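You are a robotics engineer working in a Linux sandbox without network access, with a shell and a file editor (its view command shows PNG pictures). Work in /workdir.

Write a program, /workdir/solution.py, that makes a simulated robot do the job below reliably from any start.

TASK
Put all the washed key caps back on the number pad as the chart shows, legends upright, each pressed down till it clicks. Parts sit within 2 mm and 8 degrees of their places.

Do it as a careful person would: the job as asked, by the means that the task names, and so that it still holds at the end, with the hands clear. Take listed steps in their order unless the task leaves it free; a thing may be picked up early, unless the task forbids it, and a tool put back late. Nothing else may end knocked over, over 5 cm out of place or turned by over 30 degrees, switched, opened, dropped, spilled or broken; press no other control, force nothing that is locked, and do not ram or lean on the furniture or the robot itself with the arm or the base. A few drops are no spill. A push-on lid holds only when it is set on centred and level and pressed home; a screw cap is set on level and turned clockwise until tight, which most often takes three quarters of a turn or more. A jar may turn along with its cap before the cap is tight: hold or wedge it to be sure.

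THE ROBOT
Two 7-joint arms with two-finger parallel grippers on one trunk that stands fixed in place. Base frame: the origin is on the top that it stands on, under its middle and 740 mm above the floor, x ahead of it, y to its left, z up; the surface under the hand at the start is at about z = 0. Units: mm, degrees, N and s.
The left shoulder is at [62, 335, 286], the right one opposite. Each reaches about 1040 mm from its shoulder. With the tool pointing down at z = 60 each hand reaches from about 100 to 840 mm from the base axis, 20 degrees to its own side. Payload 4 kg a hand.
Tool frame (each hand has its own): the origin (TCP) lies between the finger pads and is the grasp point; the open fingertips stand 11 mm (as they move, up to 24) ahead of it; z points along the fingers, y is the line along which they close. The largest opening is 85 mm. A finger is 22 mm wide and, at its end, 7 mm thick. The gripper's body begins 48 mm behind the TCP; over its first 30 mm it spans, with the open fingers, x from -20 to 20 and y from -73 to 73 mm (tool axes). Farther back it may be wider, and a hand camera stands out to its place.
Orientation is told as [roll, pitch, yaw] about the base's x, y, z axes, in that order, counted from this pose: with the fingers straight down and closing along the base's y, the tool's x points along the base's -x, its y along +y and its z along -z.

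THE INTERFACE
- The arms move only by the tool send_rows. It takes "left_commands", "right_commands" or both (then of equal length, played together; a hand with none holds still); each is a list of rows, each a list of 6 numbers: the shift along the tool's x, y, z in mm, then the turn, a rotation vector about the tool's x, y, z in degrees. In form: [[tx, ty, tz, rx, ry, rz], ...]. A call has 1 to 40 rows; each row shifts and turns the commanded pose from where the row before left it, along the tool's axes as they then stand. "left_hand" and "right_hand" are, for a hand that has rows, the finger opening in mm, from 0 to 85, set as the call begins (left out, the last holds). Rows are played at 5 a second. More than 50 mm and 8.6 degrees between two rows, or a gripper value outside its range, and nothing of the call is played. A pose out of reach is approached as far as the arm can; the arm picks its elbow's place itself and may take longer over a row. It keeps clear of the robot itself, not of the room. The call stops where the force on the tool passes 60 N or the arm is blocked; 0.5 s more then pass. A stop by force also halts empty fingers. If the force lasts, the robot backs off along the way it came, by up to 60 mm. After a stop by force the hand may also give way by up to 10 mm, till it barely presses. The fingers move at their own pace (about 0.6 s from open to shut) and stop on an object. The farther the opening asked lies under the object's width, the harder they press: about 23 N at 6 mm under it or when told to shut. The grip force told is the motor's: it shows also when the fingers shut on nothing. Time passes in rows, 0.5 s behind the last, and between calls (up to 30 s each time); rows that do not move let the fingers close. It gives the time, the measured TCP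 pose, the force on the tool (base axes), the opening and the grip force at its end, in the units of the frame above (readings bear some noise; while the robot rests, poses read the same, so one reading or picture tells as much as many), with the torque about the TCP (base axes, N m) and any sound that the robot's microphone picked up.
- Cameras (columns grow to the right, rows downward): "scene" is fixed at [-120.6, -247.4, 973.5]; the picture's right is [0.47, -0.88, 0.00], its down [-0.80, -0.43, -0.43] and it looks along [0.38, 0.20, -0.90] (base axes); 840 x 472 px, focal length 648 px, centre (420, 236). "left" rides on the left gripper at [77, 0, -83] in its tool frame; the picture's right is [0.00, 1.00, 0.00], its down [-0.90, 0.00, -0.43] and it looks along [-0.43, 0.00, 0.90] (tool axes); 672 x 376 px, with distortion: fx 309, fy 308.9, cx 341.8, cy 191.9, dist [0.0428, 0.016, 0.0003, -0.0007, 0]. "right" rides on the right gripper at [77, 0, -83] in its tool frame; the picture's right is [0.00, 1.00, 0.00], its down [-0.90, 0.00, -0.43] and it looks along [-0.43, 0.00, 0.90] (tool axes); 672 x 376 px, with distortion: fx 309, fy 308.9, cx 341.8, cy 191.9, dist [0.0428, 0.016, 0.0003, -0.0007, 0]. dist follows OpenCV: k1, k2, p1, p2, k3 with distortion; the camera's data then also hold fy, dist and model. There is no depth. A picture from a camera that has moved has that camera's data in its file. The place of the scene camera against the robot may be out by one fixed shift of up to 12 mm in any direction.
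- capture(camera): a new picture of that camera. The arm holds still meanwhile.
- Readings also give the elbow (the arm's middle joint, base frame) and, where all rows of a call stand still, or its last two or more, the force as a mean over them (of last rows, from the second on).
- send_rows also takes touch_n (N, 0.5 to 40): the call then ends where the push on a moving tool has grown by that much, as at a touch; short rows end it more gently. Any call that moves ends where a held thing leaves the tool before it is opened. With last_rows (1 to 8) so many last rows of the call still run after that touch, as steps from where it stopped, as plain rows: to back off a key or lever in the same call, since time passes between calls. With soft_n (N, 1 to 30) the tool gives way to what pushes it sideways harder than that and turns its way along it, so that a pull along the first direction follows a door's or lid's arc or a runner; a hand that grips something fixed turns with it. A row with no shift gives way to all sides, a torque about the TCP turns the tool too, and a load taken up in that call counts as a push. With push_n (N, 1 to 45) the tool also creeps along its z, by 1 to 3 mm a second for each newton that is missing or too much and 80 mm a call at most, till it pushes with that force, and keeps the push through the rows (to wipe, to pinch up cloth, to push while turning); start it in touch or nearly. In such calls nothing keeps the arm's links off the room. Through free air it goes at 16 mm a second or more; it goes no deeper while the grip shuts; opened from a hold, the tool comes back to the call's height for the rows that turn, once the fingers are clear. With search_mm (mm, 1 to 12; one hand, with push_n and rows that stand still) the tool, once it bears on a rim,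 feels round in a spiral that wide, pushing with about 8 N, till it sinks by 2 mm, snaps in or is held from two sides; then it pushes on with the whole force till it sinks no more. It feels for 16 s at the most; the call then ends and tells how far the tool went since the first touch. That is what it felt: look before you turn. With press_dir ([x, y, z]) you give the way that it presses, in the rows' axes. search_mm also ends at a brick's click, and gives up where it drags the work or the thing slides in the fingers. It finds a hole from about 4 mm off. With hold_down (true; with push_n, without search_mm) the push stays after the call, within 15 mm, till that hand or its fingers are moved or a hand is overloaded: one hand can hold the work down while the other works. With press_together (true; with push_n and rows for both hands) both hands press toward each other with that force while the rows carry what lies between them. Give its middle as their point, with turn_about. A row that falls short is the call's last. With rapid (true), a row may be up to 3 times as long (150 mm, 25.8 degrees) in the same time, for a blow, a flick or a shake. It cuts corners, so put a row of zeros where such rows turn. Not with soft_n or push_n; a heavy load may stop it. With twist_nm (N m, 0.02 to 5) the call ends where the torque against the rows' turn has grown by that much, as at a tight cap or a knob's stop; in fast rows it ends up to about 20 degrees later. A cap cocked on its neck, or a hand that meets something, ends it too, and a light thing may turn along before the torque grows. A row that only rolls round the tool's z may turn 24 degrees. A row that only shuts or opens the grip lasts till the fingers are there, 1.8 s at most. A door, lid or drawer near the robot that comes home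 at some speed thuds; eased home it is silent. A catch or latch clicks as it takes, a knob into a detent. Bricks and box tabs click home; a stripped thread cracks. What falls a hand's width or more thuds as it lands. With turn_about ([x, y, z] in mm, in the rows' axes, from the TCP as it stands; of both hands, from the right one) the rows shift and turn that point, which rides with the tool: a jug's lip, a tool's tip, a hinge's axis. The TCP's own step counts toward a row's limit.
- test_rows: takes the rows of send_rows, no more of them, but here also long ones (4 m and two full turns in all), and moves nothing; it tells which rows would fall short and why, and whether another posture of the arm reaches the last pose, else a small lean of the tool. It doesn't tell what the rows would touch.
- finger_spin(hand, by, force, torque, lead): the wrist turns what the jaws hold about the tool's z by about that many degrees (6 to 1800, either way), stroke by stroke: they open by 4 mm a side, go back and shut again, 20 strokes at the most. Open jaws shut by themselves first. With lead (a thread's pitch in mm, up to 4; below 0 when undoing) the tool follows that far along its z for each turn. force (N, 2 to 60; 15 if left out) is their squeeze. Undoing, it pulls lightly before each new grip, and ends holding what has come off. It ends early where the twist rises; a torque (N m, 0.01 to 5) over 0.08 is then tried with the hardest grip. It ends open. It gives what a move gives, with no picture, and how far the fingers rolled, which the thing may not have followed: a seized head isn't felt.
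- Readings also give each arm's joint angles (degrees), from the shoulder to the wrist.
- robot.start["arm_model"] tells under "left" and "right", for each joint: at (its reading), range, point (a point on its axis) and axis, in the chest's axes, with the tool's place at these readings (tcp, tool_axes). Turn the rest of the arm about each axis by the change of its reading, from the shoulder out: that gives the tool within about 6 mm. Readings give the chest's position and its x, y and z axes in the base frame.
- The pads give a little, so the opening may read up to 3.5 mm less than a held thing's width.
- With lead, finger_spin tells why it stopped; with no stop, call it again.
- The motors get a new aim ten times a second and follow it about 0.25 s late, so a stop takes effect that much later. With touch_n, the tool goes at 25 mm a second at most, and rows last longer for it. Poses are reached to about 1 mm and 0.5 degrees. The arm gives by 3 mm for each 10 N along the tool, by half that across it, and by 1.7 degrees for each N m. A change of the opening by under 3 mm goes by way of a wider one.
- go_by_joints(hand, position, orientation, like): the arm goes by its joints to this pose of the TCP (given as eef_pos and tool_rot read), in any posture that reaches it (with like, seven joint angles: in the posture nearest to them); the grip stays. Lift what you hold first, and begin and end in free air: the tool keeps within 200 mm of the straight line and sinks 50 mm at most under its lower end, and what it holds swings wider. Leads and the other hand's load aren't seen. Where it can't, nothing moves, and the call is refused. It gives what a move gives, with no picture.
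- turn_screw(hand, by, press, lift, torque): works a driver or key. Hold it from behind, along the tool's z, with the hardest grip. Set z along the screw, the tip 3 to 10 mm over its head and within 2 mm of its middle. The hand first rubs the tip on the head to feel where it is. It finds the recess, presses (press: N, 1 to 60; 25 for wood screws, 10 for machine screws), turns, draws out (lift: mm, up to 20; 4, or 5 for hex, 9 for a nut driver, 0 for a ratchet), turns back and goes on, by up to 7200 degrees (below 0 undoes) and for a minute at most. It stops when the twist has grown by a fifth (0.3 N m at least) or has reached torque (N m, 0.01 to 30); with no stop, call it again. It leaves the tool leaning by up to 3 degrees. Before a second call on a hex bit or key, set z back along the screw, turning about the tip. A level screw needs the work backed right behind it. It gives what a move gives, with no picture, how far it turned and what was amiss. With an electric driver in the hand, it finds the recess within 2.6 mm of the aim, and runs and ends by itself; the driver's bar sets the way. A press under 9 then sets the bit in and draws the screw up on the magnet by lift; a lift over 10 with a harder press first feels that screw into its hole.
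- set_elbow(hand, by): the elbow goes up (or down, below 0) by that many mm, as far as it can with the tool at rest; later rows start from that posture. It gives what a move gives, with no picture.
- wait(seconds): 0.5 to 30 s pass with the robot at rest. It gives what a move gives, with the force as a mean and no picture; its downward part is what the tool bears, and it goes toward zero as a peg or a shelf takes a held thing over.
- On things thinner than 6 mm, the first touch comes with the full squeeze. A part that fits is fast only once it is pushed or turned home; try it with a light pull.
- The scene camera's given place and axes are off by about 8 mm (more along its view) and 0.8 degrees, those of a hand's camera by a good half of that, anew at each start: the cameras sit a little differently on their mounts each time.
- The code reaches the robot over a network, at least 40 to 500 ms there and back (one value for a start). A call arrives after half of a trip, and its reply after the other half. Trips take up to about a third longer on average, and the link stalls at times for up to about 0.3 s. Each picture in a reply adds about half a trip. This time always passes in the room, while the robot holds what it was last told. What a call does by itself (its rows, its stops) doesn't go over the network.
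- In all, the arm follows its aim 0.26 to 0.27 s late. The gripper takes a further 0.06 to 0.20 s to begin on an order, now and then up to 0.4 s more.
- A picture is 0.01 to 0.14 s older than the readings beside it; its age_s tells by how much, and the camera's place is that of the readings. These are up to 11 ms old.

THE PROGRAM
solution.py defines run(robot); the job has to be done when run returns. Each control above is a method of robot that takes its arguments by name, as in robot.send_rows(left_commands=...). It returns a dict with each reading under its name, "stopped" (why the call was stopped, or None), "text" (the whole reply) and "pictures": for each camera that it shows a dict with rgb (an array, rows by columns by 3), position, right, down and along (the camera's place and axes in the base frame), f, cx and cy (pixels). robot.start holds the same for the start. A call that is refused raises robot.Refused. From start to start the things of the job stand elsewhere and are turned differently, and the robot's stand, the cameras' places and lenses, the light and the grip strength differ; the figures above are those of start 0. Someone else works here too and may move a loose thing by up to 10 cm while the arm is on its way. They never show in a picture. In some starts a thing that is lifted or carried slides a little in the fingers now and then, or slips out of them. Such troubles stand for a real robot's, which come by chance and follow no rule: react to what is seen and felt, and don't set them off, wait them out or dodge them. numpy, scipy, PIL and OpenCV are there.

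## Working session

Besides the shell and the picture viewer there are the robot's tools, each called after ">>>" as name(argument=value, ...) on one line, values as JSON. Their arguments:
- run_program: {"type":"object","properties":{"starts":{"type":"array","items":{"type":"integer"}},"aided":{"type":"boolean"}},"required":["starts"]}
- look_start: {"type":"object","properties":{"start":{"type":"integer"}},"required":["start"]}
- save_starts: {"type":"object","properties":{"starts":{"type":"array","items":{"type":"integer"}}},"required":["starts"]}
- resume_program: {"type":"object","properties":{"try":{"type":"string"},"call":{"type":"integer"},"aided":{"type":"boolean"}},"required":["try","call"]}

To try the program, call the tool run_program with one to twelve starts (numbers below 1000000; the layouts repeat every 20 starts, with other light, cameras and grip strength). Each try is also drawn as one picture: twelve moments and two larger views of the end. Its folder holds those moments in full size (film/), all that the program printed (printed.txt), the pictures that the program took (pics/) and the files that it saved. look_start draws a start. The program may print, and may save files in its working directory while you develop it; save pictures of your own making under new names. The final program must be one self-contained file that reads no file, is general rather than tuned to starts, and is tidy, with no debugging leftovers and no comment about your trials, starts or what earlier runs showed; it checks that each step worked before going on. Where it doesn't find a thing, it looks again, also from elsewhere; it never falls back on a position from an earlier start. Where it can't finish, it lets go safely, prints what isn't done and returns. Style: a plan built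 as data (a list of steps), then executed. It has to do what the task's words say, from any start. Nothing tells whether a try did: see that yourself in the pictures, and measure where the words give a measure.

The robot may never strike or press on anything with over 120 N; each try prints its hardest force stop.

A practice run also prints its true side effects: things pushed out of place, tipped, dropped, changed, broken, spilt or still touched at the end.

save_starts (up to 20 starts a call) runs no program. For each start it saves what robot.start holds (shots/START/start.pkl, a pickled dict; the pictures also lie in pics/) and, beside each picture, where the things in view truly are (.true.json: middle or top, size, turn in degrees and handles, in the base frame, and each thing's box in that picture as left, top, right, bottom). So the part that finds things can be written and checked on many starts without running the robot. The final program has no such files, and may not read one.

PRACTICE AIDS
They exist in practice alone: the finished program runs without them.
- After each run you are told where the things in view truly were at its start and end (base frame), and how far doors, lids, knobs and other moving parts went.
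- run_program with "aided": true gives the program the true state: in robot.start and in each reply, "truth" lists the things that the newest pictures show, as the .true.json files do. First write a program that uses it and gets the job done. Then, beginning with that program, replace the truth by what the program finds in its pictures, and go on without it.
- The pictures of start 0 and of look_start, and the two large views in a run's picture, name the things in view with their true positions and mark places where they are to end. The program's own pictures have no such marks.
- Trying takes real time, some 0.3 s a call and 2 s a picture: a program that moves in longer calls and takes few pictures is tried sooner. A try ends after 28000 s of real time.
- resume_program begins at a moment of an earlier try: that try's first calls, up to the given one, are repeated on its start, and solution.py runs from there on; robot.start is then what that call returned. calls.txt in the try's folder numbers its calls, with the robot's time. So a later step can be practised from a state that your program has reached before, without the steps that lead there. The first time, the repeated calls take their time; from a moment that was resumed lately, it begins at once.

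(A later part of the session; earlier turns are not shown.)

```bash
cd /workdir && cat parts/70_room.py parts/75_grip.py parts/50_table.py
```

```text
# ---------------------------------------------------------------- the room

LOW_THINGS = 27     # no mat, loose cap or seated cap stands higher
FURNITURE = 100     # whatever else is on the table is taken to be this high,
CHART_LEVELS = np.arange(0, 290, 20)    # but for the charts, which lean back behind the pad
CHART_SLOPE = 1.43
LOOK_HEIGHT = 50    # how far over its grip the hand takes a last look


class Room:
    """What the hands must keep clear of."""

    def __init__(self, arms):
        self.arms = arms
        self.stand = [Post(np.zeros(2), 50, 72), box(np.eye(4), (-90, -24, 70), (79, 24, 98)),
                      box(np.eye(4), (-15, -25, 0), (35, 25, 900)),
                      *(Post(arm.kinematics.shoulder[:2], 55, 350) for arm in arms)]
        self.chart_line = 350.0
        self.set_floor(np.zeros(CELLS.shape[:2], bool))

    def set_floor(self, floor):
        """Takes the cells that are known to bear low things at most."""
        self.floor = floor
        behind = np.logical_or.accumulate(~floor & (CELLS[..., 0] > self.chart_line))
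        chart = np.cumsum(behind, 0) * CELL * CHART_SLOPE * ~floor
        self.aside = np.dstack([depth_inside(floor), *(depth_inside(chart <= level) for level in CHART_LEVELS)])

    def add_floor(self, thing, margin):
        patch = thing.distance(at_height(CELLS, thing.pose[2, 3])) < margin
        self.set_floor(without_specks(self.floor | patch))

    def distance(self, points, boxes=(), furniture=FURNITURE):
        """From the points to the furniture, the robot's own stand and the given boxes."""
        over = np.maximum(points[..., 2:] - [furniture, *(CHART_LEVELS + 25)], 0)
        out = np.hypot(cell_values(self.aside, points), over).min(-1)
        low, high = points.reshape(-1, 3).min(0), points.reshape(-1, 3).max(0)
        for thing in [*self.stand, *boxes]:
            corners = thing.corners()
            if np.all(corners.min(0) < high + 70) and np.all(corners.max(0) > low - 70):
                out = np.minimum(out, thing.distance(points))
        return out

    def in_sight(self, eyes, targets):
        """Whether the robot's stand leaves the lines of sight free."""
        free = True
        for share in np.linspace(0, 0.9, 10):
            points = eyes + share * (targets - eyes)
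            free = free & np.all([thing.distance(points) > 8 for thing in self.stand], 0)
        return free

    def finger_room(self, tools, gap, boxes, furniture):
        points = apply(tools, finger_points(gap))
        return np.minimum(self.distance(points, boxes, furniture), points[..., 2]).min(-1)

    def arm_room(self, arm, joints, gap, ground, boxes=(), furniture=FURNITURE):
        """The room that is left round the hand and the forearm."""
        tools, elbow, wrist = arm.kinematics.place(joints)
        balls = hand_balls(gap)
        forearm = wrist[:, None] + np.linspace(0.2, 1, 5)[:, None] * (elbow - wrist)[:, None]
        points = np.concatenate([apply(tools, balls[:, :3]), forearm], 1)
        room = np.minimum(self.distance(points, boxes, furniture), points[..., 2] - ground)
        for other in self.arms:
            if other is not arm:
                room = np.minimum(room, np.linalg.norm(points[:, :, None] - other.spine, axis=-1).min(-1) - 60)
        return (room - np.concatenate([balls[:, 3], [48] * 5])).min(1)

    def air(self, arm, joints, gap):
        """For postures on the way: above 0 where the hand and what it holds are clear of everything."""
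        ends = grid((-14, 14), (-gap / 2 - 7, gap / 2 + 7), (tip_ahead(gap),))
        ends = np.vstack([ends, arm.load.corners()]) if arm.load else ends
        ends = apply(arm.kinematics.place(joints)[0], ends)
        return np.min([self.arm_room(arm, joints, gap, LOW_THINGS) - 4, self.distance(ends).min(1) - 6,
                       ends[..., 2].min(1) - LOW_THINGS - (8 if arm.load else 18)], 0)

    def ease(self, arm, tools, gap):
        """For poses in free air: above 0 where the arm takes them readily."""
        joints, margin = arm.kinematics.solve(tools)
        able = margin > 0
        if able.any():
            margin[able] = np.minimum(margin[able], self.air(arm, joints[able], gap))
        return margin

    def descent(self, arm, tools, gap, boxes, furniture):
        """For poses low down: the room left on the way down to them, and how far above free air begins."""
        room = np.inf
        for height in (0, LOOK_HEIGHT / 2, LOOK_HEIGHT):
            joints, margin = arm.kinematics.solve(shifted(tools, height * Z))
            room = np.minimum(np.minimum(room, margin), self.arm_room(arm, joints, gap, 0, boxes, furniture))
        heights = LOOK_HEIGHT + np.array([0, 25, 55, 90])
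        free = np.array([self.ease(arm, shifted(tools, height * Z), gap) > 0 for height in heights])
        return np.where(free.any(0), room, -1), heights[free.argmax(0)]

    def route(self, arm, goal):
        """Tool poses that lead to the goal through free air, when the arm goes by its joints."""
        start, end = arm.joints, arm.kinematics.solve(goal[None])[0][0]
        ends = np.array([arm.aim[:3, 3], goal[:3, 3]])
        tight = self.air(arm, np.array([start, end]), arm.gap)

        def free(a, b):
            count = int(np.abs((b - a) * [2, 2, 2, 2, 1, 1, 0.6]).max() / 5) + 3
            joints = np.linspace(a, b, count)
            tcp = arm.kinematics.place(joints)[0][:, :3, 3]
            astray = np.linalg.norm(tcp - np.linspace(tcp[0], tcp[-1], count), axis=1).max()
            sinks = min(tcp[0, 2], tcp[-1, 2]) - tcp[:, 2].min()
            least = np.minimum(tight + 0.1 * np.linalg.norm(tcp[:, None] - ends, axis=-1), 0).min(1) - 2
            return astray < 170 and sinks < 40 and np.all(self.air(arm, joints, arm.gap) > least)

        if free(start, end):
            return [goal]
        stops = np.vstack([grid((230, 300, 360), range(-440, 441, 110), (110, 200, 330)),
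                           ends + 50 * Z, ends + 120 * Z, ends.mean(0) + 70 * Z])
        spins = [arm.aim[:3, :3], goal[:3, :3], *(turn(Z, np.arange(0, 360, 45)) @ TOOL_DOWN)]
        vias = pose(np.array(spins), stops[:, None]).reshape(-1, 4, 4)
        vias = vias[self.ease(arm, vias, arm.gap) > 3]
        joints = arm.kinematics.solve(vias)[0]
        out, back = (np.linalg.norm((joints - there) * [2, 2, 2, 2, 1, 1, 0.4], axis=1) for there in (start, end))
        for i in np.argsort(out + back)[:120]:
            if free(start, joints[i]) and free(joints[i], end):
                return [vias[i], goal]
        firsts = [i for i in np.argsort(out)[:80] if free(start, joints[i])][:12]
        lasts = [i for i in np.argsort(back)[:80] if free(joints[i], end)][:12]
        for i, j in itertools.product(firsts, lasts):
            if free(joints[i], joints[j]):
                return [vias[i], vias[j], goal]
        raise Trouble(f"the {arm.side} arm finds no free way")

    def viewpoints(self, arm, target, distance):
        """Tool poses from which the hand's camera sees the target, and a cost for each."""
        yaw, lean, slant, far = grid(range(0, 360, 15), (-15, 0, 15, 30), (14, 26), (1, 1.25, 1.6)).T
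        spin = turn(Z, yaw) @ TOOL_DOWN @ turn(Y, -lean)
        in_tool = arm.mount[:3, 3] + (distance * far)[:, None] * (turn(Y, -slant) @ Z)
        tools = pose(spin, target - np.einsum("nij,nj->ni", spin, in_tool))
        ease = self.ease(arm, tools, arm.gap if arm.load else 85)
        eyes = (tools @ arm.mount)[:, :3, 3]
        screened = self.distance(eyes + 0.7 * (target - eyes)) < 5
        good = (ease > 2) & self.in_sight(eyes, target)
        cost = np.abs(lean) / 15 + 8 * (far - 1) + np.abs(slant - 26) / 24 + np.maximum(12 - ease, 0) / 6 + 4 * screened
        return tools[good], cost[good]

    def overview(self, arms, cells, earlier, count):
        """Arms and tool poses that between them show each of the cells several times.

        The cameras keep away from the earlier places.
        """
        x, y, yaw, lean = grid(range(160, 461, 60), range(-560, 481, 65), range(0, 360, 30), (-15, 0, 15)).T
        tools = pose(turn(Z, yaw) @ TOOL_DOWN @ turn(Y, -lean), np.column_stack([x, y, 175 + 0 * x]))
        options, cameras = [], []
        for arm in arms:
            easy = tools[(self.ease(arm, tools, 85) > 8) & (len(arms) == 1 or y * arm.outward > -150)]
            options += [(arm, tool) for tool in easy]
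            cameras.append(easy @ arm.mount)
        cameras = np.concatenate(cameras)
        eyes = cameras[:, None, :3, 3]
        across, down, along = np.moveaxis(apply(inverse(cameras), cells), -1, 0)
        shows = (np.abs(across) < along) & (np.abs(down + 0.06 * along) < 0.5 * along)
        shows &= (angle_between(eyes - cells, Z) < 49) & self.in_sight(eyes, cells)
        fresh = np.all(np.linalg.norm(eyes - np.reshape(earlier, (-1, 3)), axis=-1) > 20, 1)
        worth, chosen = np.ones(len(cells)), []
        for _ in range(count):
            best = (shows @ worth * (0.5 + 0.5 * fresh)).argmax()
            chosen.append(options[best])
            worth[shows[best]] *= 0.45
            shows[np.linalg.norm(eyes - eyes[best], axis=-1)[:, 0] < 70] = False
        return chosen


# ---------------------------------------------------------------- the grips

MOST_LEAN = 62
SEAT_HOVER = 23     # how high over its seat a stem waits while the camera looks
LEAST_DEPTH = 1.8   # a stem that is this far in drops into its seat when it is let go


@dataclass
class Grip:
    arm: Arm
    hold: np.ndarray    # the tool's pose in the cap's frame
    opening: float
    hover: float        # how far above it free air begins
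    straight: bool      # whether the cap can go to its seat this way
    cost: float


@cache
def straight_holds():
    """Fingertip poses, in a cap's frame, that hold only the top of its sides, with their costs."""
    slide, depth = grid((0, -3, 3, -6, 6), (4.2, 3.2)).T
    return pose(TOOL_DOWN, np.outer(slide, X) + np.outer(CAP_TOP - depth, Z)), np.abs(slide) / 2.5 + 2 * (4.2 - depth)


@cache
def slanting_holds():
    """Fingertip poses, in a cap's frame, that hold its sides from any direction, with their costs."""
    lean, x, z = grid(np.arange(-180, 180, 7.5), range(-8, 9, 2), range(-4, 9, 2)).T
    tips = pose(TOOL_DOWN @ turn(Y, lean), np.outer(x, X) + np.outer(z, Z))
    side = apply(inverse(tips), grid(np.arange(-8.5, 9), (0,), np.arange(SKIRT + 0.5, CAP_TOP)))
    area = np.sum((np.abs(side[..., 0]) < 11) & (side[..., 2] < 0), 1)
    return tips[area >= 25], 150 / area[area >= 25]


def layings(shape, holds, gap):
    """For each way to rest and each hold: the tool's pose over a surface at the origin, and a cost."""
    rests = shape.rests[(shape.height(shape.rests) < 12) & (shape.rests[:, 2, 2] > -0.5)]
    rests = pose(rests, np.outer(shape.height(rests), Z))[:, None]
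    tools = rests @ holds
    lowest = apply(tools, grid((-11, 11), (-gap / 2 - 7, gap / 2 + 7), (tip_ahead(gap),)))[..., 2].min(-1)
    cost = 0.08 * tilt_of(rests) + (lean_of(tools) / 40) ** 2 + np.maximum(3 - lowest, 0) / 2
    camera_low = (tools[..., 2, 0] < -np.sin(np.radians(42)))
    return tools, np.where((lowest > 1.2) & (lean_of(tools) < MOST_LEAN) & ~camera_low, cost, np.inf)


def over_seat(pad, held, height=0.0):
    """The tool's pose that holds the cap's stem so high over its seat. A slight slant is left to the seat."""
    tool = pad.cap(held.name, CAP_TOP).pose @ inverse(held.pose)
    stem = apply(pad.pose, SEATS[held.name][None])[0]
    return shifted(turned_towards(tool, tool[:3, 2], -Z, stem, 2.5), height * Z)


def find_grips(room, pad, cap, straight, boxes, furniture):
    """The grips on a cap that an arm can take."""
    tips, tip_costs = straight_holds() if straight else slanting_holds()
    for quarter, spare in itertools.product(range(4), (7, 4)):
        width = 2 * cap.shape.half[1 - quarter % 2]
        holds = pose(turn(Z, 90 * quarter)) @ tips @ pose(position=-tip_ahead(width - 2) * Z)
        lean = lean_of(cap.pose @ holds)
        costs = tip_costs + (lean / 40) ** 2 + (spare < 7) + 2 * (width > 20)
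        if not straight:
            costs = costs + layings(cap.shape, holds, width + spare)[1].min(0)
        able = (lean < MOST_LEAN) & np.isfinite(costs)
        if not able.any():
            continue
        holds, costs = holds[able], costs[able]
        fingers = np.minimum(*(room.finger_room(cap.pose @ holds, gap, boxes, furniture) for gap in (width + spare, width)))
        holds, costs = holds[fingers > 0.8], (costs + np.maximum(3 - fingers, 0))[fingers > 0.8]
        for arm in room.arms if len(holds) else []:
            left, hovers = room.descent(arm, cap.pose @ holds, width + spare, boxes, furniture)
            if straight:
                seats = [over_seat(pad, replace(cap, pose=inverse(hold)), SEAT_HOVER) for hold in holds]
                left = np.minimum(left, room.ease(arm, np.array(seats), width))
            for hold, cost, space, hover in zip(holds, costs, left, hovers):
                if space > 1 and arm.calibrated:
                    yield Grip(arm, hold, width + spare, hover, straight, cost + max(12 - space, 0) / 4)


def find_layings(room, arm, spots, opening, boxes):
    """Tool poses in which the arm can lay its cap on one of the spots, the best first, each with its hover."""
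    tools, costs = layings(arm.load.shape, inverse(arm.load.pose)[None], opening)
    for tool in tools[np.argsort(costs[:, 0])[:np.isfinite(costs).sum()], 0]:
        spread = (pose(turn(Z, np.arange(0, 360, 15)), spots[:, None]) @ tool).reshape(-1, 4, 4)
        left, hovers = room.descent(arm, spread, opening, boxes, FURNITURE)
        left = np.minimum(left, 10 * room.finger_room(spread, opening, boxes, FURNITURE))
        way = np.linalg.norm(spread[:, :3, 3] - arm.aim[:3, 3], axis=1) + turn_between(arm.aim, spread)
        for i in np.argsort(way / 100 + np.maximum(15 - left, 0) / 3 + np.repeat(np.arange(len(spots)), 24) / 4)[:60]:
            if left[i] > 1:
                yield spread[i], hovers[i]


# ---------------------------------------------------------------- the table

CELL = 2.0
ORIGIN = np.array([-60.0, -760.0])
CELLS = grid(range(380), range(700)).reshape(380, 700, 2) * CELL + ORIGIN
MAT_HEIGHT = 13.0


def at_height(cells, height):
    return np.concatenate([cells, np.full(cells.shape[:-1] + (1,), height)], -1)


def cell_values(plan, points):
    index = np.clip(np.rint((points[..., :2] - ORIGIN) / CELL), 0, np.subtract(plan.shape[:2], 1)).astype(int)
    return plan[index[..., 0], index[..., 1]]


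def disc(radius):
    return cv2.getStructuringElement(cv2.MORPH_ELLIPSE, (2 * round(radius / CELL) + 1,) * 2)


def depth_inside(mask):
    return cv2.distanceTransform(np.uint8(mask), cv2.DIST_L2, 5) * CELL


def from_above(views, height, image_of, share, cells=CELLS):
    """Lays a picture made from each view on the level plane at that height.

    Gives for each cell the value that this share of the views stay under, or NaN if none sees it.
    """
    points, layers = at_height(cells, height), []
    for view in views:
        layer = view.sample(points, np.float32(image_of(view)))
        layer[~view.overlooks(points)] = np.nan
        layers.append(layer)
    index = np.rint(np.maximum(np.isfinite(layers).sum(0) - 1, 0) * share).astype(int)
    return np.take_along_axis(np.sort(layers, 0), index[None], 0)[0]


def peaks(plan, radius, least):
    return (plan == cv2.dilate(plan, disc(radius))) & (plan > least)


def greenness(view):
    red, green, blue = cv2.split(cv2.GaussianBlur(view.rgb, None, 0.7) + 10)
    return np.log(green / np.maximum(red, 0.9 * blue))


def find_mats(views):
    """The green drying mats, and the places on them that lie farthest from holes and edges."""
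    green = np.uint8(from_above(views, MAT_HEIGHT, greenness, 0.2) > 0.12)
    solid = cv2.morphologyEx(cv2.morphologyEx(green, cv2.MORPH_CLOSE, disc(8)), cv2.MORPH_OPEN, disc(22))
    count, labels = cv2.connectedComponents(solid)
    mats = []
    for label in range(1, count):
        centre, size, angle = cv2.minAreaRect(np.float32(CELLS[labels == label]))
        half = np.array([size[0] + CELL, size[1] + CELL, MAT_HEIGHT]) / 2
        mats.append(Box(pose(turn(Z, angle), [*centre, MAT_HEIGHT / 2]), half))
    shade = from_above(views, MAT_HEIGHT, lambda view: view.gray / cv2.medianBlur(np.uint8(view.gray) | 1, 31), 0.3)
    room = cv2.GaussianBlur(depth_inside(green & solid & (shade > 0.62)), None, 1)
    return mats, at_height(CELLS[peaks(room, 16, 15)], MAT_HEIGHT)


def find_blobs(views, pad, cells=CELLS):
    """Places off the pad where the pictures show edges in more than one direction, as at a cap."""
    def cornerness(view):
        xx, xy, yy = view.slopes
        wanted = np.uint8((greenness(view) < 0.08) & (view.covered == 0))
        cv2.fillConvexPoly(wanted, view.outline(pad.corners()), 0)
        weight = cv2.erode(wanted, np.ones((3, 3))) * (xx + yy) / ((xx + yy) ** 2 + 0.045 ** 4)
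        blur = 5 * view.focal[0] / max(view.eye[2] - 13, 130)
        xx, xy, yy = (cv2.GaussianBlur(part * weight, None, blur) for part in (xx, xy, yy))
        return (xx + yy) / 2 - np.hypot((xx - yy) / 2, xy)

    plan = cv2.GaussianBlur(np.nan_to_num(from_above(views, 13, cornerness, 0.6, cells)), None, 1)
    found = peaks(plan, 10, 0.055)
    return at_height(cells[found], 13)[np.argsort(-plan[found])]


def find_floor(views, low_things):
    """The cells that bear the given low things, or the bare table round them: grained, but without edges."""
    def grain(view):
        tones = np.log(view.gray + 25)
        fine = cv2.GaussianBlur(tones, None, 1.0) - cv2.GaussianBlur(tones, None, 2.0)
        return cv2.GaussianBlur(np.abs(fine), None, 3)

    aside = np.min([thing.aside(at_height(CELLS, 0)) for thing in low_things], 0)
    ring = (aside > 15) & (aside < 60)
    edges = from_above(views, 0, lambda v: cv2.dilate(np.sqrt(v.slopes[0] + v.slopes[2]), np.ones((3, 3))), 0.6)
    grains = from_above(views, 0, grain, 0.5)
    glare = from_above(views, 0, lambda view: view.gray, 0.6) > 235
    bare = (edges < 0.018 + 1.2 * np.nanmedian(edges[ring])) & (glare | (grains > 0.4 * np.nanmedian(grains[ring])))
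    _, labels = cv2.connectedComponents(cv2.morphologyEx(np.uint8(bare), cv2.MORPH_OPEN, disc(4)), connectivity=4)
    return np.isin(labels, labels[(aside < 20) & (labels > 0)]) | (aside < 14)


def without_specks(floor):
    """The floor with the gaps filled that caps and shadows leave in it."""
    floor = cv2.morphologyEx(np.uint8(floor), cv2.MORPH_CLOSE, disc(6))
    _, gaps, sizes, _ = cv2.connectedComponentsWithStats(1 - floor, connectivity=4)
    return (floor > 0) | (sizes[gaps, cv2.CC_STAT_AREA] * CELL ** 2 < 6000)


def standing_free(floor, points):
    """For each point, the share of its surroundings that is floor."""
    ring = turn(Z, np.arange(0, 360, 15)) @ (30 * X)
    return cell_values(floor, points[..., None, :] + ring).mean(-1)
```

```bash
cd /workdir && grep -E 'PRINT|identify|grip |survey|STEP (check|inspect|lay|set_down|finish)' runs/011_start40/log.txt | cut -c1-200 | uniq -c -f1 | sed -n 20,140p
```

```text
      1 [753] PRINT - is on.
      1 [766]  identify 2 8 square [144.5  40.2   9. ] tilt 0.0 m 0.95 sh 0.77 sc 28.5 1.7s
      1 [769]  grip right straight lean 0 hold [ 0.  0. 29.] open 25.0 hover 50 cost 1.2 neighbours ['Num Lock', '4'] 0.5s
      1 [812] PRINT 8 is on.
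      1 [826]  identify 2 Num Lock square [104.9  35.1   9. ] tilt 0.0 m 0.88 sh 0.64 sc 19.7 1.3s
      1 [827]  grip right straight lean 0 hold [ 0.  0. 29.] open 25.0 hover 50 cost 1.9 neighbours [] 0.4s
      1 [847] PRINT Trouble in the step insert: the right arm stopped on its way (stopped (right hand): the held thing left the tool; the commanded pose is now the measured one).
      1 [847] STEP check_pad #282
      1 [871]  identify 2 None wide [86.6 41.4 18.3] tilt 96.8 m 0.00 sh 0.14 sc -7.1 1.6s
      1 [897]  identify 3 None wide [478.8   6.4   9. ] tilt 180.0 m 0.00 sh 0.29 sc -0.8 2.6s
      1 [913]  identify 2 4 square [163.8   5.1   9. ] tilt 0.0 m 0.91 sh 0.78 sc 26.0 1.5s
      1 [916]  grip right straight lean 0 hold [ 0.  0. 29.] open 25.0 hover 50 cost 1.2 neighbours ['Back', '9'] 0.7s
      1 [926] PRINT Trouble in the step pick: the fingers met something on their way down.
      1 [938]  identify 2 4 square [163.9   5.2   9. ] tilt 0.0 m 0.90 sh 0.74 sc 24.5 1.4s
      1 [941]  grip right straight lean 0 hold [ 0.  0. 29.] open 25.0 hover 50 cost 1.2 neighbours ['Back', '9'] 0.6s
      1 [983] PRINT 4 is on.
      1 [992]  identify 2 Back square [220.6 -13.8  12.8] tilt 3.3 m 0.81 sh 0.75 sc 23.7 1.6s
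      1 [994]  grip right straight lean 3 hold [ 0.  0. 29.] open 25.0 hover 50 cost 1.2 neighbours [] 0.5s
      1 [1033] STEP check_pad #359
      1 [1051]  identify 2 7 square [403.5 -18.2   9. ] tilt 0.0 m 0.91 sh 0.82 sc 27.9 1.4s
      1 [1051]  grip right straight lean 0 hold [ 0.  0. 29.] open 25.0 hover 50 cost 1.2 neighbours [] 0.5s
      1 [1094] PRINT 7 is on.
      1 [1106]  identify 2 9 square [136.2 -31.5   9. ] tilt 0.0 m 0.91 sh 0.76 sc 26.9 1.3s
      1 [1107]  grip right straight lean 0 hold [ 0.  0. 29.] open 25.0 hover 50 cost 1.2 neighbours [] 0.5s
      1 [1150] PRINT 9 is on.
      1 [1160]  identify 2 None wide [261.7 -73.1   9.4] tilt 3.8 m 0.25 sh 0.50 sc 1.5 1.8s
      1 [1202]  identify 4 None square [190.4 -97.4   9. ] tilt 96.9 m 0.00 sh 0.40 sc 4.7 10.2s
      1 [1209]  identify 2 / square [ 109.9 -136.4    9. ] tilt 0.0 m 0.94 sh 0.73 sc 25.9 1.4s
      1 [1210]  grip left straight lean 0 hold [ 0.  0. 29.] open 25.0 hover 50 cost 1.2 neighbours [] 0.4s
      1 [1235] PRINT Trouble in the step insert: the left arm stopped on its way (stopped (left hand): the held thing left the tool; the commanded pose is now the measured one).
      1 [1235] STEP check_pad #441
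      1 [1256]  identify 2 None square [ 102.4 -131.2    8.8] tilt 96.8 m 0.00 sh 0.12 sc -6.4 1.4s
      1 [1277]  identify 3 5 square [ 170.2 -129.2    8.2] tilt 52.7 m 0.93 sh 0.72 sc 22.6 3.1s
      1 [1282]  grip left SLANT lean 8 hold [ 0.  11.1 19.1] open 25.0 hover 50 cost 2.3 neighbours [] 4.2s
      1 [1322] STEP lay #464 (array([ 182., -138.,   13.]), '5')
      1 [1612]  identify 2 5 square [ 271.6 -248.3   22. ] tilt 0.0 m 0.95 sh 0.91 sc 31.9 1.6s
      1 [1612]  grip left straight lean 0 hold [ 0.  0. 29.] open 25.0 hover 50 cost 1.2 neighbours [] 0.5s
      1 [1647] PRINT 5 is on.
      1 [1659]  identify 2 0 wide [ 408.6 -161.2    9. ] tilt 0.0 m 0.94 sh 0.77 sc 39.6 1.6s
      1 [1660]  grip left straight lean 0 hold [ 0.  0. 29.] open 25.0 hover 50 cost 1.2 neighbours [] 0.5s
      1 [1702] STEP check_pad #520
      1 [1725]  identify 2 1 square [ 405.4 -219.3    9. ] tilt 0.0 m 0.95 sh 0.78 sc 29.3 1.2s
      1 [1725]  grip left straight lean 0 hold [ 0.  0. 29.] open 25.0 hover 50 cost 1.2 neighbours [] 0.5s
      1 [1763] PRINT 1 is on.
      1 [1776]  identify 2 2 square [ 185.7 -276.     9. ] tilt 0.0 m 0.94 sh 0.76 sc 27.9 1.4s
      1 [1776]  grip left straight lean 0 hold [ 0.  0. 29.] open 25.0 hover 50 cost 1.2 neighbours [] 0.3s
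      1 [1816] PRINT 2 is on.
      1 [1833]  identify 2 + square [ 313.7 -375.3    9. ] tilt 0.0 m 0.95 sh 0.83 sc 29.6 1.5s
      1 [1835]  grip right straight lean 0 hold [ 0.  0. 29.] open 25.0 hover 50 cost 2.4 neighbours ['Enter', '*'] 0.4s
      1 [1871] PRINT + is on.
      1 [1887]  identify 2 None wide [ 455.4 -376.9    9. ] tilt 180.0 m 0.00 sh 0.31 sc 0.9 1.1s
      1 [1898]  identify 2 Enter tall [ 362.9 -404.6    9. ] tilt 0.0 m 0.86 sh 0.87 sc 39.7 1.4s
      1 [1898]  grip right straight lean 0 hold [ 0.  0. 29.] open 25.0 hover 50 cost 1.2 neighbours [] 0.3s
      1 [1942] PRINT Enter is on.
      1 [1952]  identify 2 * square [ 276.5 -409.3    9. ] tilt 0.0 m 0.94 sh 0.76 sc 28.4 1.5s
      1 [1958]  grip right SLANT lean 15 hold [-8.3  0.  21.4] open 25.0 hover 50 cost 1.2 neighbours [] 5.8s
      1 [1975] STEP lay #642 (array([ 278., -412.,   13.]), '*')
      1 [1992]  identify 2 * square [ 313.  -291.7   22. ] tilt 0.0 m 0.92 sh 0.86 sc 29.6 1.3s
      1 [1993]  grip right straight lean 0 hold [ 0.  0. 29.] open 25.0 hover 50 cost 2.3 neighbours [] 0.3s
      1 [2005] PRINT Trouble in the step pick: the fingers didn't close on the cap.
      1 [2015]  identify 2 * square [ 313.2 -291.7   22. ] tilt 0.0 m 0.94 sh 0.88 sc 30.6 1.5s
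      1 [2015]  grip right straight lean 0 hold [ 0.  0. 29.] open 25.0 hover 50 cost 2.3 neighbours [] 0.4s
      1 [2052] PRINT * is on.
      1 [2086]  identify 4 None wide [  44.4 -532.7    9.4] tilt 175.6 m 0.00 sh 0.50 sc 13.3 5.8s
      1 [2115]  identify 4 None wide [ 123.8 -522.7    9. ] tilt 180.0 m 0.00 sh 0.47 sc 12.2 6.5s
      1 [2139]  identify 3 None square [ 293.7 -519.2    6.9] tilt 178.0 m 0.00 sh 0.31 sc 0.4 2.5s
      1 [2164]  identify 4 None wide [ 123.9 -523.2    9. ] tilt 180.0 m 0.00 sh 0.47 sc 12.9 6.0s
      1 [2175]  identify 2 None wide [ 351.3 -548.9    9. ] tilt 180.0 m 0.00 sh 0.33 sc 2.0 1.5s
      1 [2199]  identify 4 None wide [ 124.  -523.5    8.3] tilt 176.0 m 0.00 sh 0.50 sc 13.8 6.2s
      1 [2226]  identify 4 None wide [ 161.6 -562.1    9. ] tilt 180.0 m 0.00 sh 0.37 sc 5.0 4.9s
      1 [2226] STEP inspect #746
      1 [2226] STEP check_pad #746
      1 [2239] STEP survey #750
      1 [2304]  survey 2 20 [(228, -30, 1.0), (210, -70, 1.0), (182, -96, 1.0), (194, -100, 1.0), (194, -222, 1.0), (260, 214, 0.54), (474, 194, 0.62), (536, 140, 0.62), (626, -406, 0.5), (548, -432, 0.54), (
      1 [2331]  identify 4 None wide [235.8  -9.5  14. ] tilt 180.0 m 0.00 sh 0.33 sc 2.0 8.0s
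      1 [2352]  identify 4 None square [210.8 -66.9   9. ] tilt 180.0 m 0.00 sh 0.73 sc 20.3 4.3s
      1 [2359]  grip left SLANT lean 22 hold [-13.3   0.  -18.4] open 25.0 hover 50 cost 15.1 neighbours [None, None] 2.1s
      1 [2372] STEP lay #809 (array([210., -70.,  13.]), None)
      1 [2416]  identify 4 None square [ 273.4 -289.4   21.8] tilt 96.8 m 0.29 sh 0.61 sc 11.4 5.2s
      1 [2421]  grip right SLANT lean 23 hold [-21.    0.   -4.1] open 25.0 hover 50 cost 9.8 neighbours [] 2.3s
      1 [2433] STEP lay #834 (array([ 274., -290.,   22.]), None)
      1 [2449]  identify 3 Num Lock square [ 316.2 -245.5   21.8] tilt 96.8 m 0.81 sh 0.72 sc 19.4 2.7s
      1 [2453]  grip right SLANT lean 8 hold [ 0.  21.4  1.7] open 25.0 hover 50 cost 7.7 neighbours [] 2.8s
      1 [2468] STEP lay #854 (array([ 316., -244.,   22.]), 'Num Lock')
      1 [2500]  identify 2 Num Lock square [274.8  73.   21.2] tilt 52.7 m 0.85 sh 0.84 sc 25.2 1.5s
      1 [2505]  grip right SLANT lean 30 hold [ 0.  11.3 20.4] open 25.0 hover 50 cost 1.9 neighbours [] 4.3s
      1 [2514] PRINT Trouble in the step pick: the fingers met something on their way down.
      1 [2525]  identify 2 Num Lock square [275.   73.   21.2] tilt 52.7 m 0.81 sh 0.85 sc 25.0 1.5s
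      1 [2530]  grip right SLANT lean 0 hold [ 0.  11.2 18.7] open 25.0 hover 50 cost 2.7 neighbours [] 5.1s
      1 [2540] STEP lay #886 (array([274.,  73.,  22.]), 'Num Lock')
      1 [2567]  identify 2 Num Lock square [313.   28.6  22. ] tilt 0.0 m 0.85 sh 0.88 sc 30.1 2.1s
      1 [2568]  grip right straight lean 0 hold [ 0.  0. 29.] open 25.0 hover 50 cost 1.2 neighbours [] 0.5s
      1 [2599] PRINT Num Lock is on.
      1 [2613]  identify 3 3 square [ 190.4 -100.7    8.8] tilt 96.8 m 0.88 sh 0.76 sc 20.3 3.4s
      1 [2616]  grip right SLANT lean 59 hold [ -0.  -20.7  19.2] open 25.0 hover 50 cost 7.9 neighbours [] 3.2s
      1 [2627] STEP lay #934 (array([182., -96.,  13.]), '3')
      1 [2635] PRINT Trouble in the step lay: there is no place to lay the cap.
      1 [2635] STEP set_down #934 (array([182., -96.,  13.]), '3')
      8 [2645] PRINT Trying another view: the right arm finds no free way.
      1 [2651] PRINT Trouble in the step examine: no camera gets a view.
      8 [2652] PRINT Trying another view: the right arm finds no free way.
      1 [2657] PRINT Trouble in the step examine: no camera gets a view.
      8 [2658] PRINT Trying another view: the right arm finds no free way.
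      1 [2662] PRINT Trouble in the step examine: no camera gets a view.
      8 [2663] PRINT Trying another view: the right arm finds no free way.
      1 [2668] PRINT Trouble in the step examine: no camera gets a view.
      8 [2669] PRINT Trying another view: the right arm finds no free way.
      1 [2673] PRINT Trouble in the step examine: no camera gets a view.
      8 [2674] PRINT Trying another view: the right arm finds no free way.
      1 [2679] PRINT Trouble in the step examine: no camera gets a view.
      8 [2680] PRINT Trying another view: the right arm finds no free way.
      1 [2684] PRINT Trouble in the step examine: no camera gets a view.
      8 [2685] PRINT Trying another view: the right arm finds no free way.
      1 [2689] PRINT Trouble in the step examine: no camera gets a view.
      8 [2690] PRINT Trying another view: the right arm finds no free way.
      1 [2695] PRINT Trouble in the step examine: no camera gets a view.
      8 [2695] PRINT Trying another view: the right arm finds no free way.
      1 [2701] PRINT Trouble in the step examine: no camera gets a view.
      8 [2702] PRINT Trying another view: the right arm finds no free way.
      1 [2706] PRINT Trouble in the step examine: no camera gets a view.
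      8 [2707] PRINT Trying another view: the right arm finds no free way.
```

```bash
cd /workdir && awk -F'[][]' '($2>=826 && $2<=850) || ($2>=914 && $2<=927) || ($2>=1209 && $2<=1236) || ($2>=1322 && $2<=1600) || ($2>=1993 && $2<=2006)|| ($2>=2613 && $2<=2646)' runs/011_start40/log.txt | grep -v 'keys ' | cut -c1-230
```

```text
[826]  identify 2 Num Lock square [104.9  35.1   9. ] tilt 0.0 m 0.88 sh 0.64 sc 19.7 1.3s
[827]  grip right straight lean 0 hold [ 0.  0. 29.] open 25.0 hover 50 cost 1.9 neighbours [] 0.4s
[827] STEP pick #273 (array([100.,  32.,  13.]), 'Num Lock')
[829]   #274 send r 3 hand=25 t=805.5 2.4s [133.3  13.5  75. ] [  0.2  -0.1 -29.9] F [0.  0.  0.2] gap 24.8   
[833]   #275 go_b r   t=809.3 3.3s [133.7  13.4 125.5] [  0.1   0.2 -90.1] F [-0.2  0.  -0.1] gap 24.8   dj 1 
[835]   #276 go_b r   t=812.0 2.1s [104.6  35.2  88.8] [   0.1   -0.2 -123.3] F [ 0.2 -0.7  0.2] gap 24.8   dj 1 
[836]   seen Num Lock square [105.2  35.3   9. ] tilt 0.1 m 0.85 sh 0.72 sc 20.2
[836]  again [ 0.3  0.3 -0.  -0.1  0.   0.7]
[839]   #278 send r 10 ch_n=3 t=815.0 2.5s [104.8  36.2  48.6] [   0.1   -0.2 -122.8] F [-0.9 -0.3 -0.8] gap 24.8   
[840]   #279 send r 7 ch_n=3 t=817.0 1.5s [106.   35.4  39.3] [   0.1   -0.2 -122.8] F [-0.3  0.   0.7] gap 24.8   
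[840]  lower 0.82 miss [0.77 0.03]
[842]   #280 send r 3 hand=0 t=818.4 1.7s [106.   35.4  39.2] [   0.1   -0.2 -122.8] F [-1.1  0.4  1. ] gap 15.7   
[843]   #281 send r 2  t=819.6 1.3s [106.6  35.1  89.6] [   0.1   -0.2 -122.8] F [-0.4 -0.4  0.9] gap 15.7   
[843] STEP insert #281 (array([100.,  32.,  13.]), 'Num Lock')
[847]   #282 go_b r   t=822.6 3.6s [191.8  14.4  85.4] [   0.1   -0.2 -173.1] F [-0.1 -0.2  1.1] gap 0.2 stopped (right hand): the held thing left the tool; the commanded pose is now the measured one  dj 71 stopped (right hand): t
[847] PRINT Trouble in the step insert: the right arm stopped on its way (stopped (right hand): the held thing left the tool; the commanded pose is now the measured one).
[847] STEP check_pad #282
[849]   #283 go_b r   t=824.6 1.9s [ 297.1 -109.    87.7] [ -0.1   0.  149.9] F [0.2 0.2 0.5] gap 0.2   dj 0 
[850]   #284 send r 3 hand=85 t=826.6 1.5s [ 296.9 -108.9   87.7] [  0.    0.1 149.9] F [ 0.  -0.1  0.4] gap 85.1   
[916]  grip right straight lean 0 hold [ 0.  0. 29.] open 25.0 hover 50 cost 1.2 neighbours ['Back', '9'] 0.7s
[916] STEP pick #305 (array([160.,  10.,  13.]), '4')
[920]   #306 send r 3 hand=25 t=888.5 4.0s [169.    8.1  64.3] [  0.   -0.1 -15.2] F [ 0.4 -0.7 -0.3] gap 25.5   
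[921]   #307 go_b r   t=890.0 0.9s [163.9   5.3  88.8] [ 0.1 -0.1  2.7] F [-0.2 -0.2 -1.1] gap 25.5   dj 3 
[923]   seen 4 square [163.4   5.    9. ] tilt 0.0 m 0.95 sh 0.81 sc 26.3
[923]  again [-0.4 -0.1 -0.  -0.  -0.  -0.1]
[925]   #309 send r 10 ch_n=3 t=893.2 2.3s [164.2   5.9  48.9] [ 0.  -0.1  2.6] F [ 0.4 -0.3  0. ] gap 25.5   
[926]   #310 send r 7 ch_n=3 t=895.2 1.4s [163.6   5.1  40.2] [ 0.1 -0.1  2.6] F [ 0.3 -0.3  0. ] gap 25.5   
[926]  lower 1.71 miss [0.22 0.08]
[926] PRINT Trouble in the step pick: the fingers met something on their way down.
[926] STEP examine #310 (array([160.,  10.,  13.]), '4')
[927]   #311 send r 1  t=896.1 0.6s [163.8   6.5  72.9] [ 0.2 -0.1  2.6] F [-0.4 -0.4 -0.6] gap 25.5   
[1209]  identify 2 / square [ 109.9 -136.4    9. ] tilt 0.0 m 0.94 sh 0.73 sc 25.9 1.4s
[1210]  grip left straight lean 0 hold [ 0.  0. 29.] open 25.0 hover 50 cost 1.2 neighbours [] 0.4s
[1210] STEP pick #430 (array([ 114., -136.,   13.]), '/')
[1212]   #431 go_b r   t=1161.0 2.4s [ 230.4 -220.1  111.3] [ -0.1 -30.1 179.8] F [-0.6  0.   0.1] gap 84.8   dj 0 
[1217]   #432 go_b r   t=1169.2 5.1s [ 320.2 -599.9  330.9] [  0.    0.3 -90. ] F [ 0.  -0.1  0.4] gap 84.8   dj 4 
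[1218]   #433 send l 3 hand=25 t=1171.0 0.9s [320.  599.8 330.7] [ 0.2  0.  90.1] F [1.  0.1 0.2] gap 24.7   
[1222]   #434 go_b l   t=1175.9 3.8s [360.   -0.4 200.9] [ 0.  -0.3 -0.1] F [ 0.3 -1.1  0.8] gap 24.7   dj 2 
[1224]   #435 go_b l   t=1178.2 1.7s [ 109.6 -136.5   88.7] [  0.2   0.  -38.1] F [ 0.2 -0.2 -0.3] gap 24.7   dj 4 
[1225]   seen / square [ 110.4 -135.     9. ] tilt 0.0 m 0.96 sh 0.80 sc 26.3
[1225]  again [ 0.4  1.4 -0.   0.   0.  -0.9]
[1227]   #437 send l 10 ch_n=3 t=1181.2 2.1s [ 109.8 -134.8   49.2] [  0.2   0.1 -39.1] F [ 0.9 -0.6 -0.2] gap 24.7   
[1230]   #438 send l 6 ch_n=3 t=1183.0 3.0s [ 110.3 -134.5   39.7] [  0.2   0.1 -39. ] F [-0.3  0.3  0.1] gap 24.7   
[1230]  lower 1.11 miss [-0.06  0.52]
[1232]   #439 send l 3 hand=0 t=1184.6 1.6s [ 110.7 -135.1   40. ] [  0.2   0.1 -39. ] F [-0.3 -0.7  1.6] gap 15.5   
[1233]   #440 send l 2  t=1185.6 1.6s [ 111.9 -134.8   87.9] [  0.1   0.1 -39. ] F [-0.3 -0.5 -0.7] gap 15.5   
[1233] STEP insert #440 (array([ 114., -136.,   13.]), '/')
[1235]   #441 go_b l   t=1187.2 1.8s [ 243.  -128.6   83.1] [  0.2  -0.1 -17.3] F [2.1 1.2 0.7] gap 0.2 stopped (left hand): the held thing left the tool; the commanded pose is now the measured one  dj 9 stopped (left hand): the h
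[1235] PRINT Trouble in the step insert: the left arm stopped on its way (stopped (left hand): the held thing left the tool; the commanded pose is now the measured one).
[1235] STEP check_pad #441
[1236]   #442 go_b l   t=1188.4 1.1s [ 300.3 -116.4   87.8] [  0.1   0.  -15.2] F [ 0.2 -0.3 -0.1] gap 0.2   dj 2 
[1322]   #464 send l 2  t=1242.5 0.6s [ 160.7 -129.9   79. ] [ 0.1 -7.6  7.9] F [-0.3  0.1 -0.4] gap 17.9   
[1322] STEP lay #464 (array([ 182., -138.,   13.]), '5')
[1327]   #465 go_b l   t=1244.8 4.8s [ 230.1 -219.8  109.9] [ 0.1 -0.1  0.1] F [ 0.1 -0.2  0.5] gap 17.9   dj 2 
[1332]   #466 go_b l   t=1247.8 5.1s [ 282.9 -245.    91.4] [ 0.1 45.4 15. ] F [ 0.9 -0.1  0.2] gap 17.9   dj 2 
[1344]   #467 send l 10 ch_n=2.5 t=1250.4 12.7s [ 282.9 -245.3   52.5] [ 0.1 45.3 15. ] F [ 0.5  0.2 -0.2] gap 17.9   
[1573]   #468 send l 13 ch_n=2.5 t=1253.8 228.5s [ 282.8 -245.2   41.3] [ 0.1 45.3 15. ] F [ 0.8 -0.2  0.4] gap 17.9 TOUCH  
[1573]  lower 3.36 miss [-0.09 -0.13]
[1575]   #469 send l 3 hand=25 t=1255.4 2.0s [ 282.8 -245.1   41.2] [ 0.1 45.3 15. ] F [ 0.  -0.1  0.2] gap 24.8   
[1576]   #470 send l 2  t=1256.4 0.8s [ 283.4 -244.    91.3] [ 0.1 45.2 15.1] F [ 0.1 -0.4 -0.2] gap 24.8   
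[1576] STEP examine #470 (array([ 272., -248.,   21.]), '5')
[1578]   #471 go_b l   t=1259.3 2.6s [ 359.9 -220.1  110.4] [ 0.   0.1 15.2] F [-0.1 -0.4  0.1] gap 24.8   dj 0 
[1579]   #472 go_b l   t=1260.5 0.7s [ 281.4 -251.6   71.9] [ 0.   0.  14.9] F [-0.1  0.4  1. ] gap 24.8   dj 1 
[1580]   #473 send l 3 hand=85 t=1262.3 1.4s [ 281.6 -251.5   72.1] [ 0.   0.1 14.9] F [ 0.4  0.3 -0.7] gap 85.3   
[1993]  grip right straight lean 0 hold [ 0.  0. 29.] open 25.0 hover 50 cost 2.3 neighbours [] 0.3s
[1993] STEP pick #652 (array([ 314., -291.,   22.]), '*')
[1995]   #653 send r 3 hand=25 t=1643.6 2.2s [ 317.4 -293.8   73.8] [ -0.2 -15.2 135.2] F [-0.3 -0.1  0.5] gap 24.8   
[1997]   #654 go_b r   t=1646.6 2.6s [ 313.3 -291.8  101.5] [ -0.1   0.  118.8] F [-1.4  0.   0.7] gap 24.8   dj 2 
[1998]   seen * square [ 313.3 -292.1   22. ] tilt 0.1 m 0.93 sh 0.87 sc 27.8
[1998]  again [ 0.3 -0.4 -0.  -0.   0.1 -0.7]
[2000]   #656 send r 10 ch_n=3 t=1649.7 2.0s [ 314.3 -292.    62.6] [  0.   -0.1 118. ] F [0.2 0.6 0.1] gap 24.8   
[2002]   #657 send r 7 ch_n=3 t=1651.7 1.5s [ 312.6 -291.8   52.9] [  0.   0. 118.] F [ 0.5 -0.4  0.3] gap 24.8   
[2002]  lower 1.4 miss [-0.75  0.34]
[2003]   #658 send r 3 hand=0 t=1653.3 1.5s [ 313.7 -291.7   54.7] [ -0.2   0.1 118. ] F [0.6 0.  5.6] gap 0.0   
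[2005]   #659 send r 3 hand=25 t=1655.3 1.8s [ 313.7 -291.7   54.8] [ -0.2   0.1 118. ] F [-0.1  0.3 -0.6] gap 24.7   
[2005] PRINT Trouble in the step pick: the fingers didn't close on the cap.
[2005] STEP examine #659 (array([ 314., -291.,   22.]), '*')
[2006]   #660 send r 1  t=1656.1 0.7s [ 312.9 -292.3   74.7] [ -0.3   0.1 118. ] F [ 0.2 -0.6  0.2] gap 24.7   
[2613]  identify 3 3 square [ 190.4 -100.7    8.8] tilt 96.8 m 0.88 sh 0.76 sc 20.3 3.4s
[2616]  grip right SLANT lean 59 hold [ -0.  -20.7  19.2] open 25.0 hover 50 cost 7.9 neighbours [] 3.2s
[2616] STEP pick #927 (array([182., -96.,  13.]), '3')
[2619]   #928 send r 3 hand=25 t=2367.2 2.9s [  98.7 -100.5  107. ] [  0.2 -30.1  -0.2] F [ 1.3  0.6 -0.4] gap 25.3   
[2619]   REFUSED go_by_joints it found no way there; nothing moved
[2622]   #929 send r 28  t=2374.6 3.3s [ 168.6 -101.8   78.2] [   0.2   59.3 -176.7] F [-0.3  0.6 -0.9] gap 25.5   
[2623]   seen None square [ 189.6 -100.5    8.8] tilt 96.8 m 0.00 sh 0.77 sc 8.9
[2623]  again [-0.8  0.1 -0.   0.   0.  -0.3]
[2624]   #931 send r 9 ch_n=3 t=2377.4 1.2s [ 168.1 -101.9   38. ] [   0.    59.3 -177. ] F [ 0.  -1.   0.2] gap 25.2   
[2625]   #932 send r 6 ch_n=3 t=2379.2 1.0s [ 168.7 -100.7   26.9] [   0.    59.3 -177. ] F [ 0.1  0.4 -0.1] gap 25.2   
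[2625]  lower -0.71 miss [0.59 0.93]
[2627]   #933 send r 3 hand=0 t=2380.8 1.1s [ 168.7 -100.6   27.2] [   0.    59.4 -177. ] F [-0.4  0.4  1. ] gap 17.7   
[2627]   #934 send r 2  t=2381.9 0.7s [ 168.6 -100.4   79.6] [   0.    59.4 -177. ] F [ 0.  -0.1 -0.2] gap 17.7   
[2627] STEP lay #934 (array([182., -96.,  13.]), '3')
[2635] PRINT Trouble in the step lay: there is no place to lay the cap.
[2635] STEP set_down #934 (array([182., -96.,  13.]), '3')
[2639]   REFUSED go_by_joints it found no way there; nothing moved
[2640]   #935 send r 2  t=2390.7 0.7s [ 167.3 -100.6   78.7] [   0.    59.3 -176.9] F [0.4 1.  0.5] gap 17.7   
[2641]   #936 send r 9 ch_n=2.5 t=2393.1 1.7s [ 167.  -101.9   41.9] [   0.1   59.4 -176.9] F [0.3 0.  0.5] gap 17.7   
[2643]   #937 send r 13 ch_n=2.5 t=2396.3 1.9s [ 168.5 -101.4   28.2] [   0.    59.3 -177. ] F [ 0.6 -0.1  0.4] gap 17.7   
[2643]  lower 0.59 miss [0.39 0.23]
[2644]   #938 send r 3 hand=25 t=2397.7 0.7s [ 168.5 -101.4   28.2] [   0.    59.3 -177. ] F [-0.1 -0.3  1. ] gap 25.0   
[2644]   #939 send r 2  t=2398.9 0.5s [ 168.9 -100.9   79.2] [   0.    59.3 -177. ] F [ 1.1 -0.4  0.9] gap 25.0   
[2644] STEP examine #939 (array([182., -96.,  13.]), '3')
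[2645] PRINT Trying another view: the right arm finds no free way.
[2646] PRINT Trying another view: the right arm finds no free way.
```

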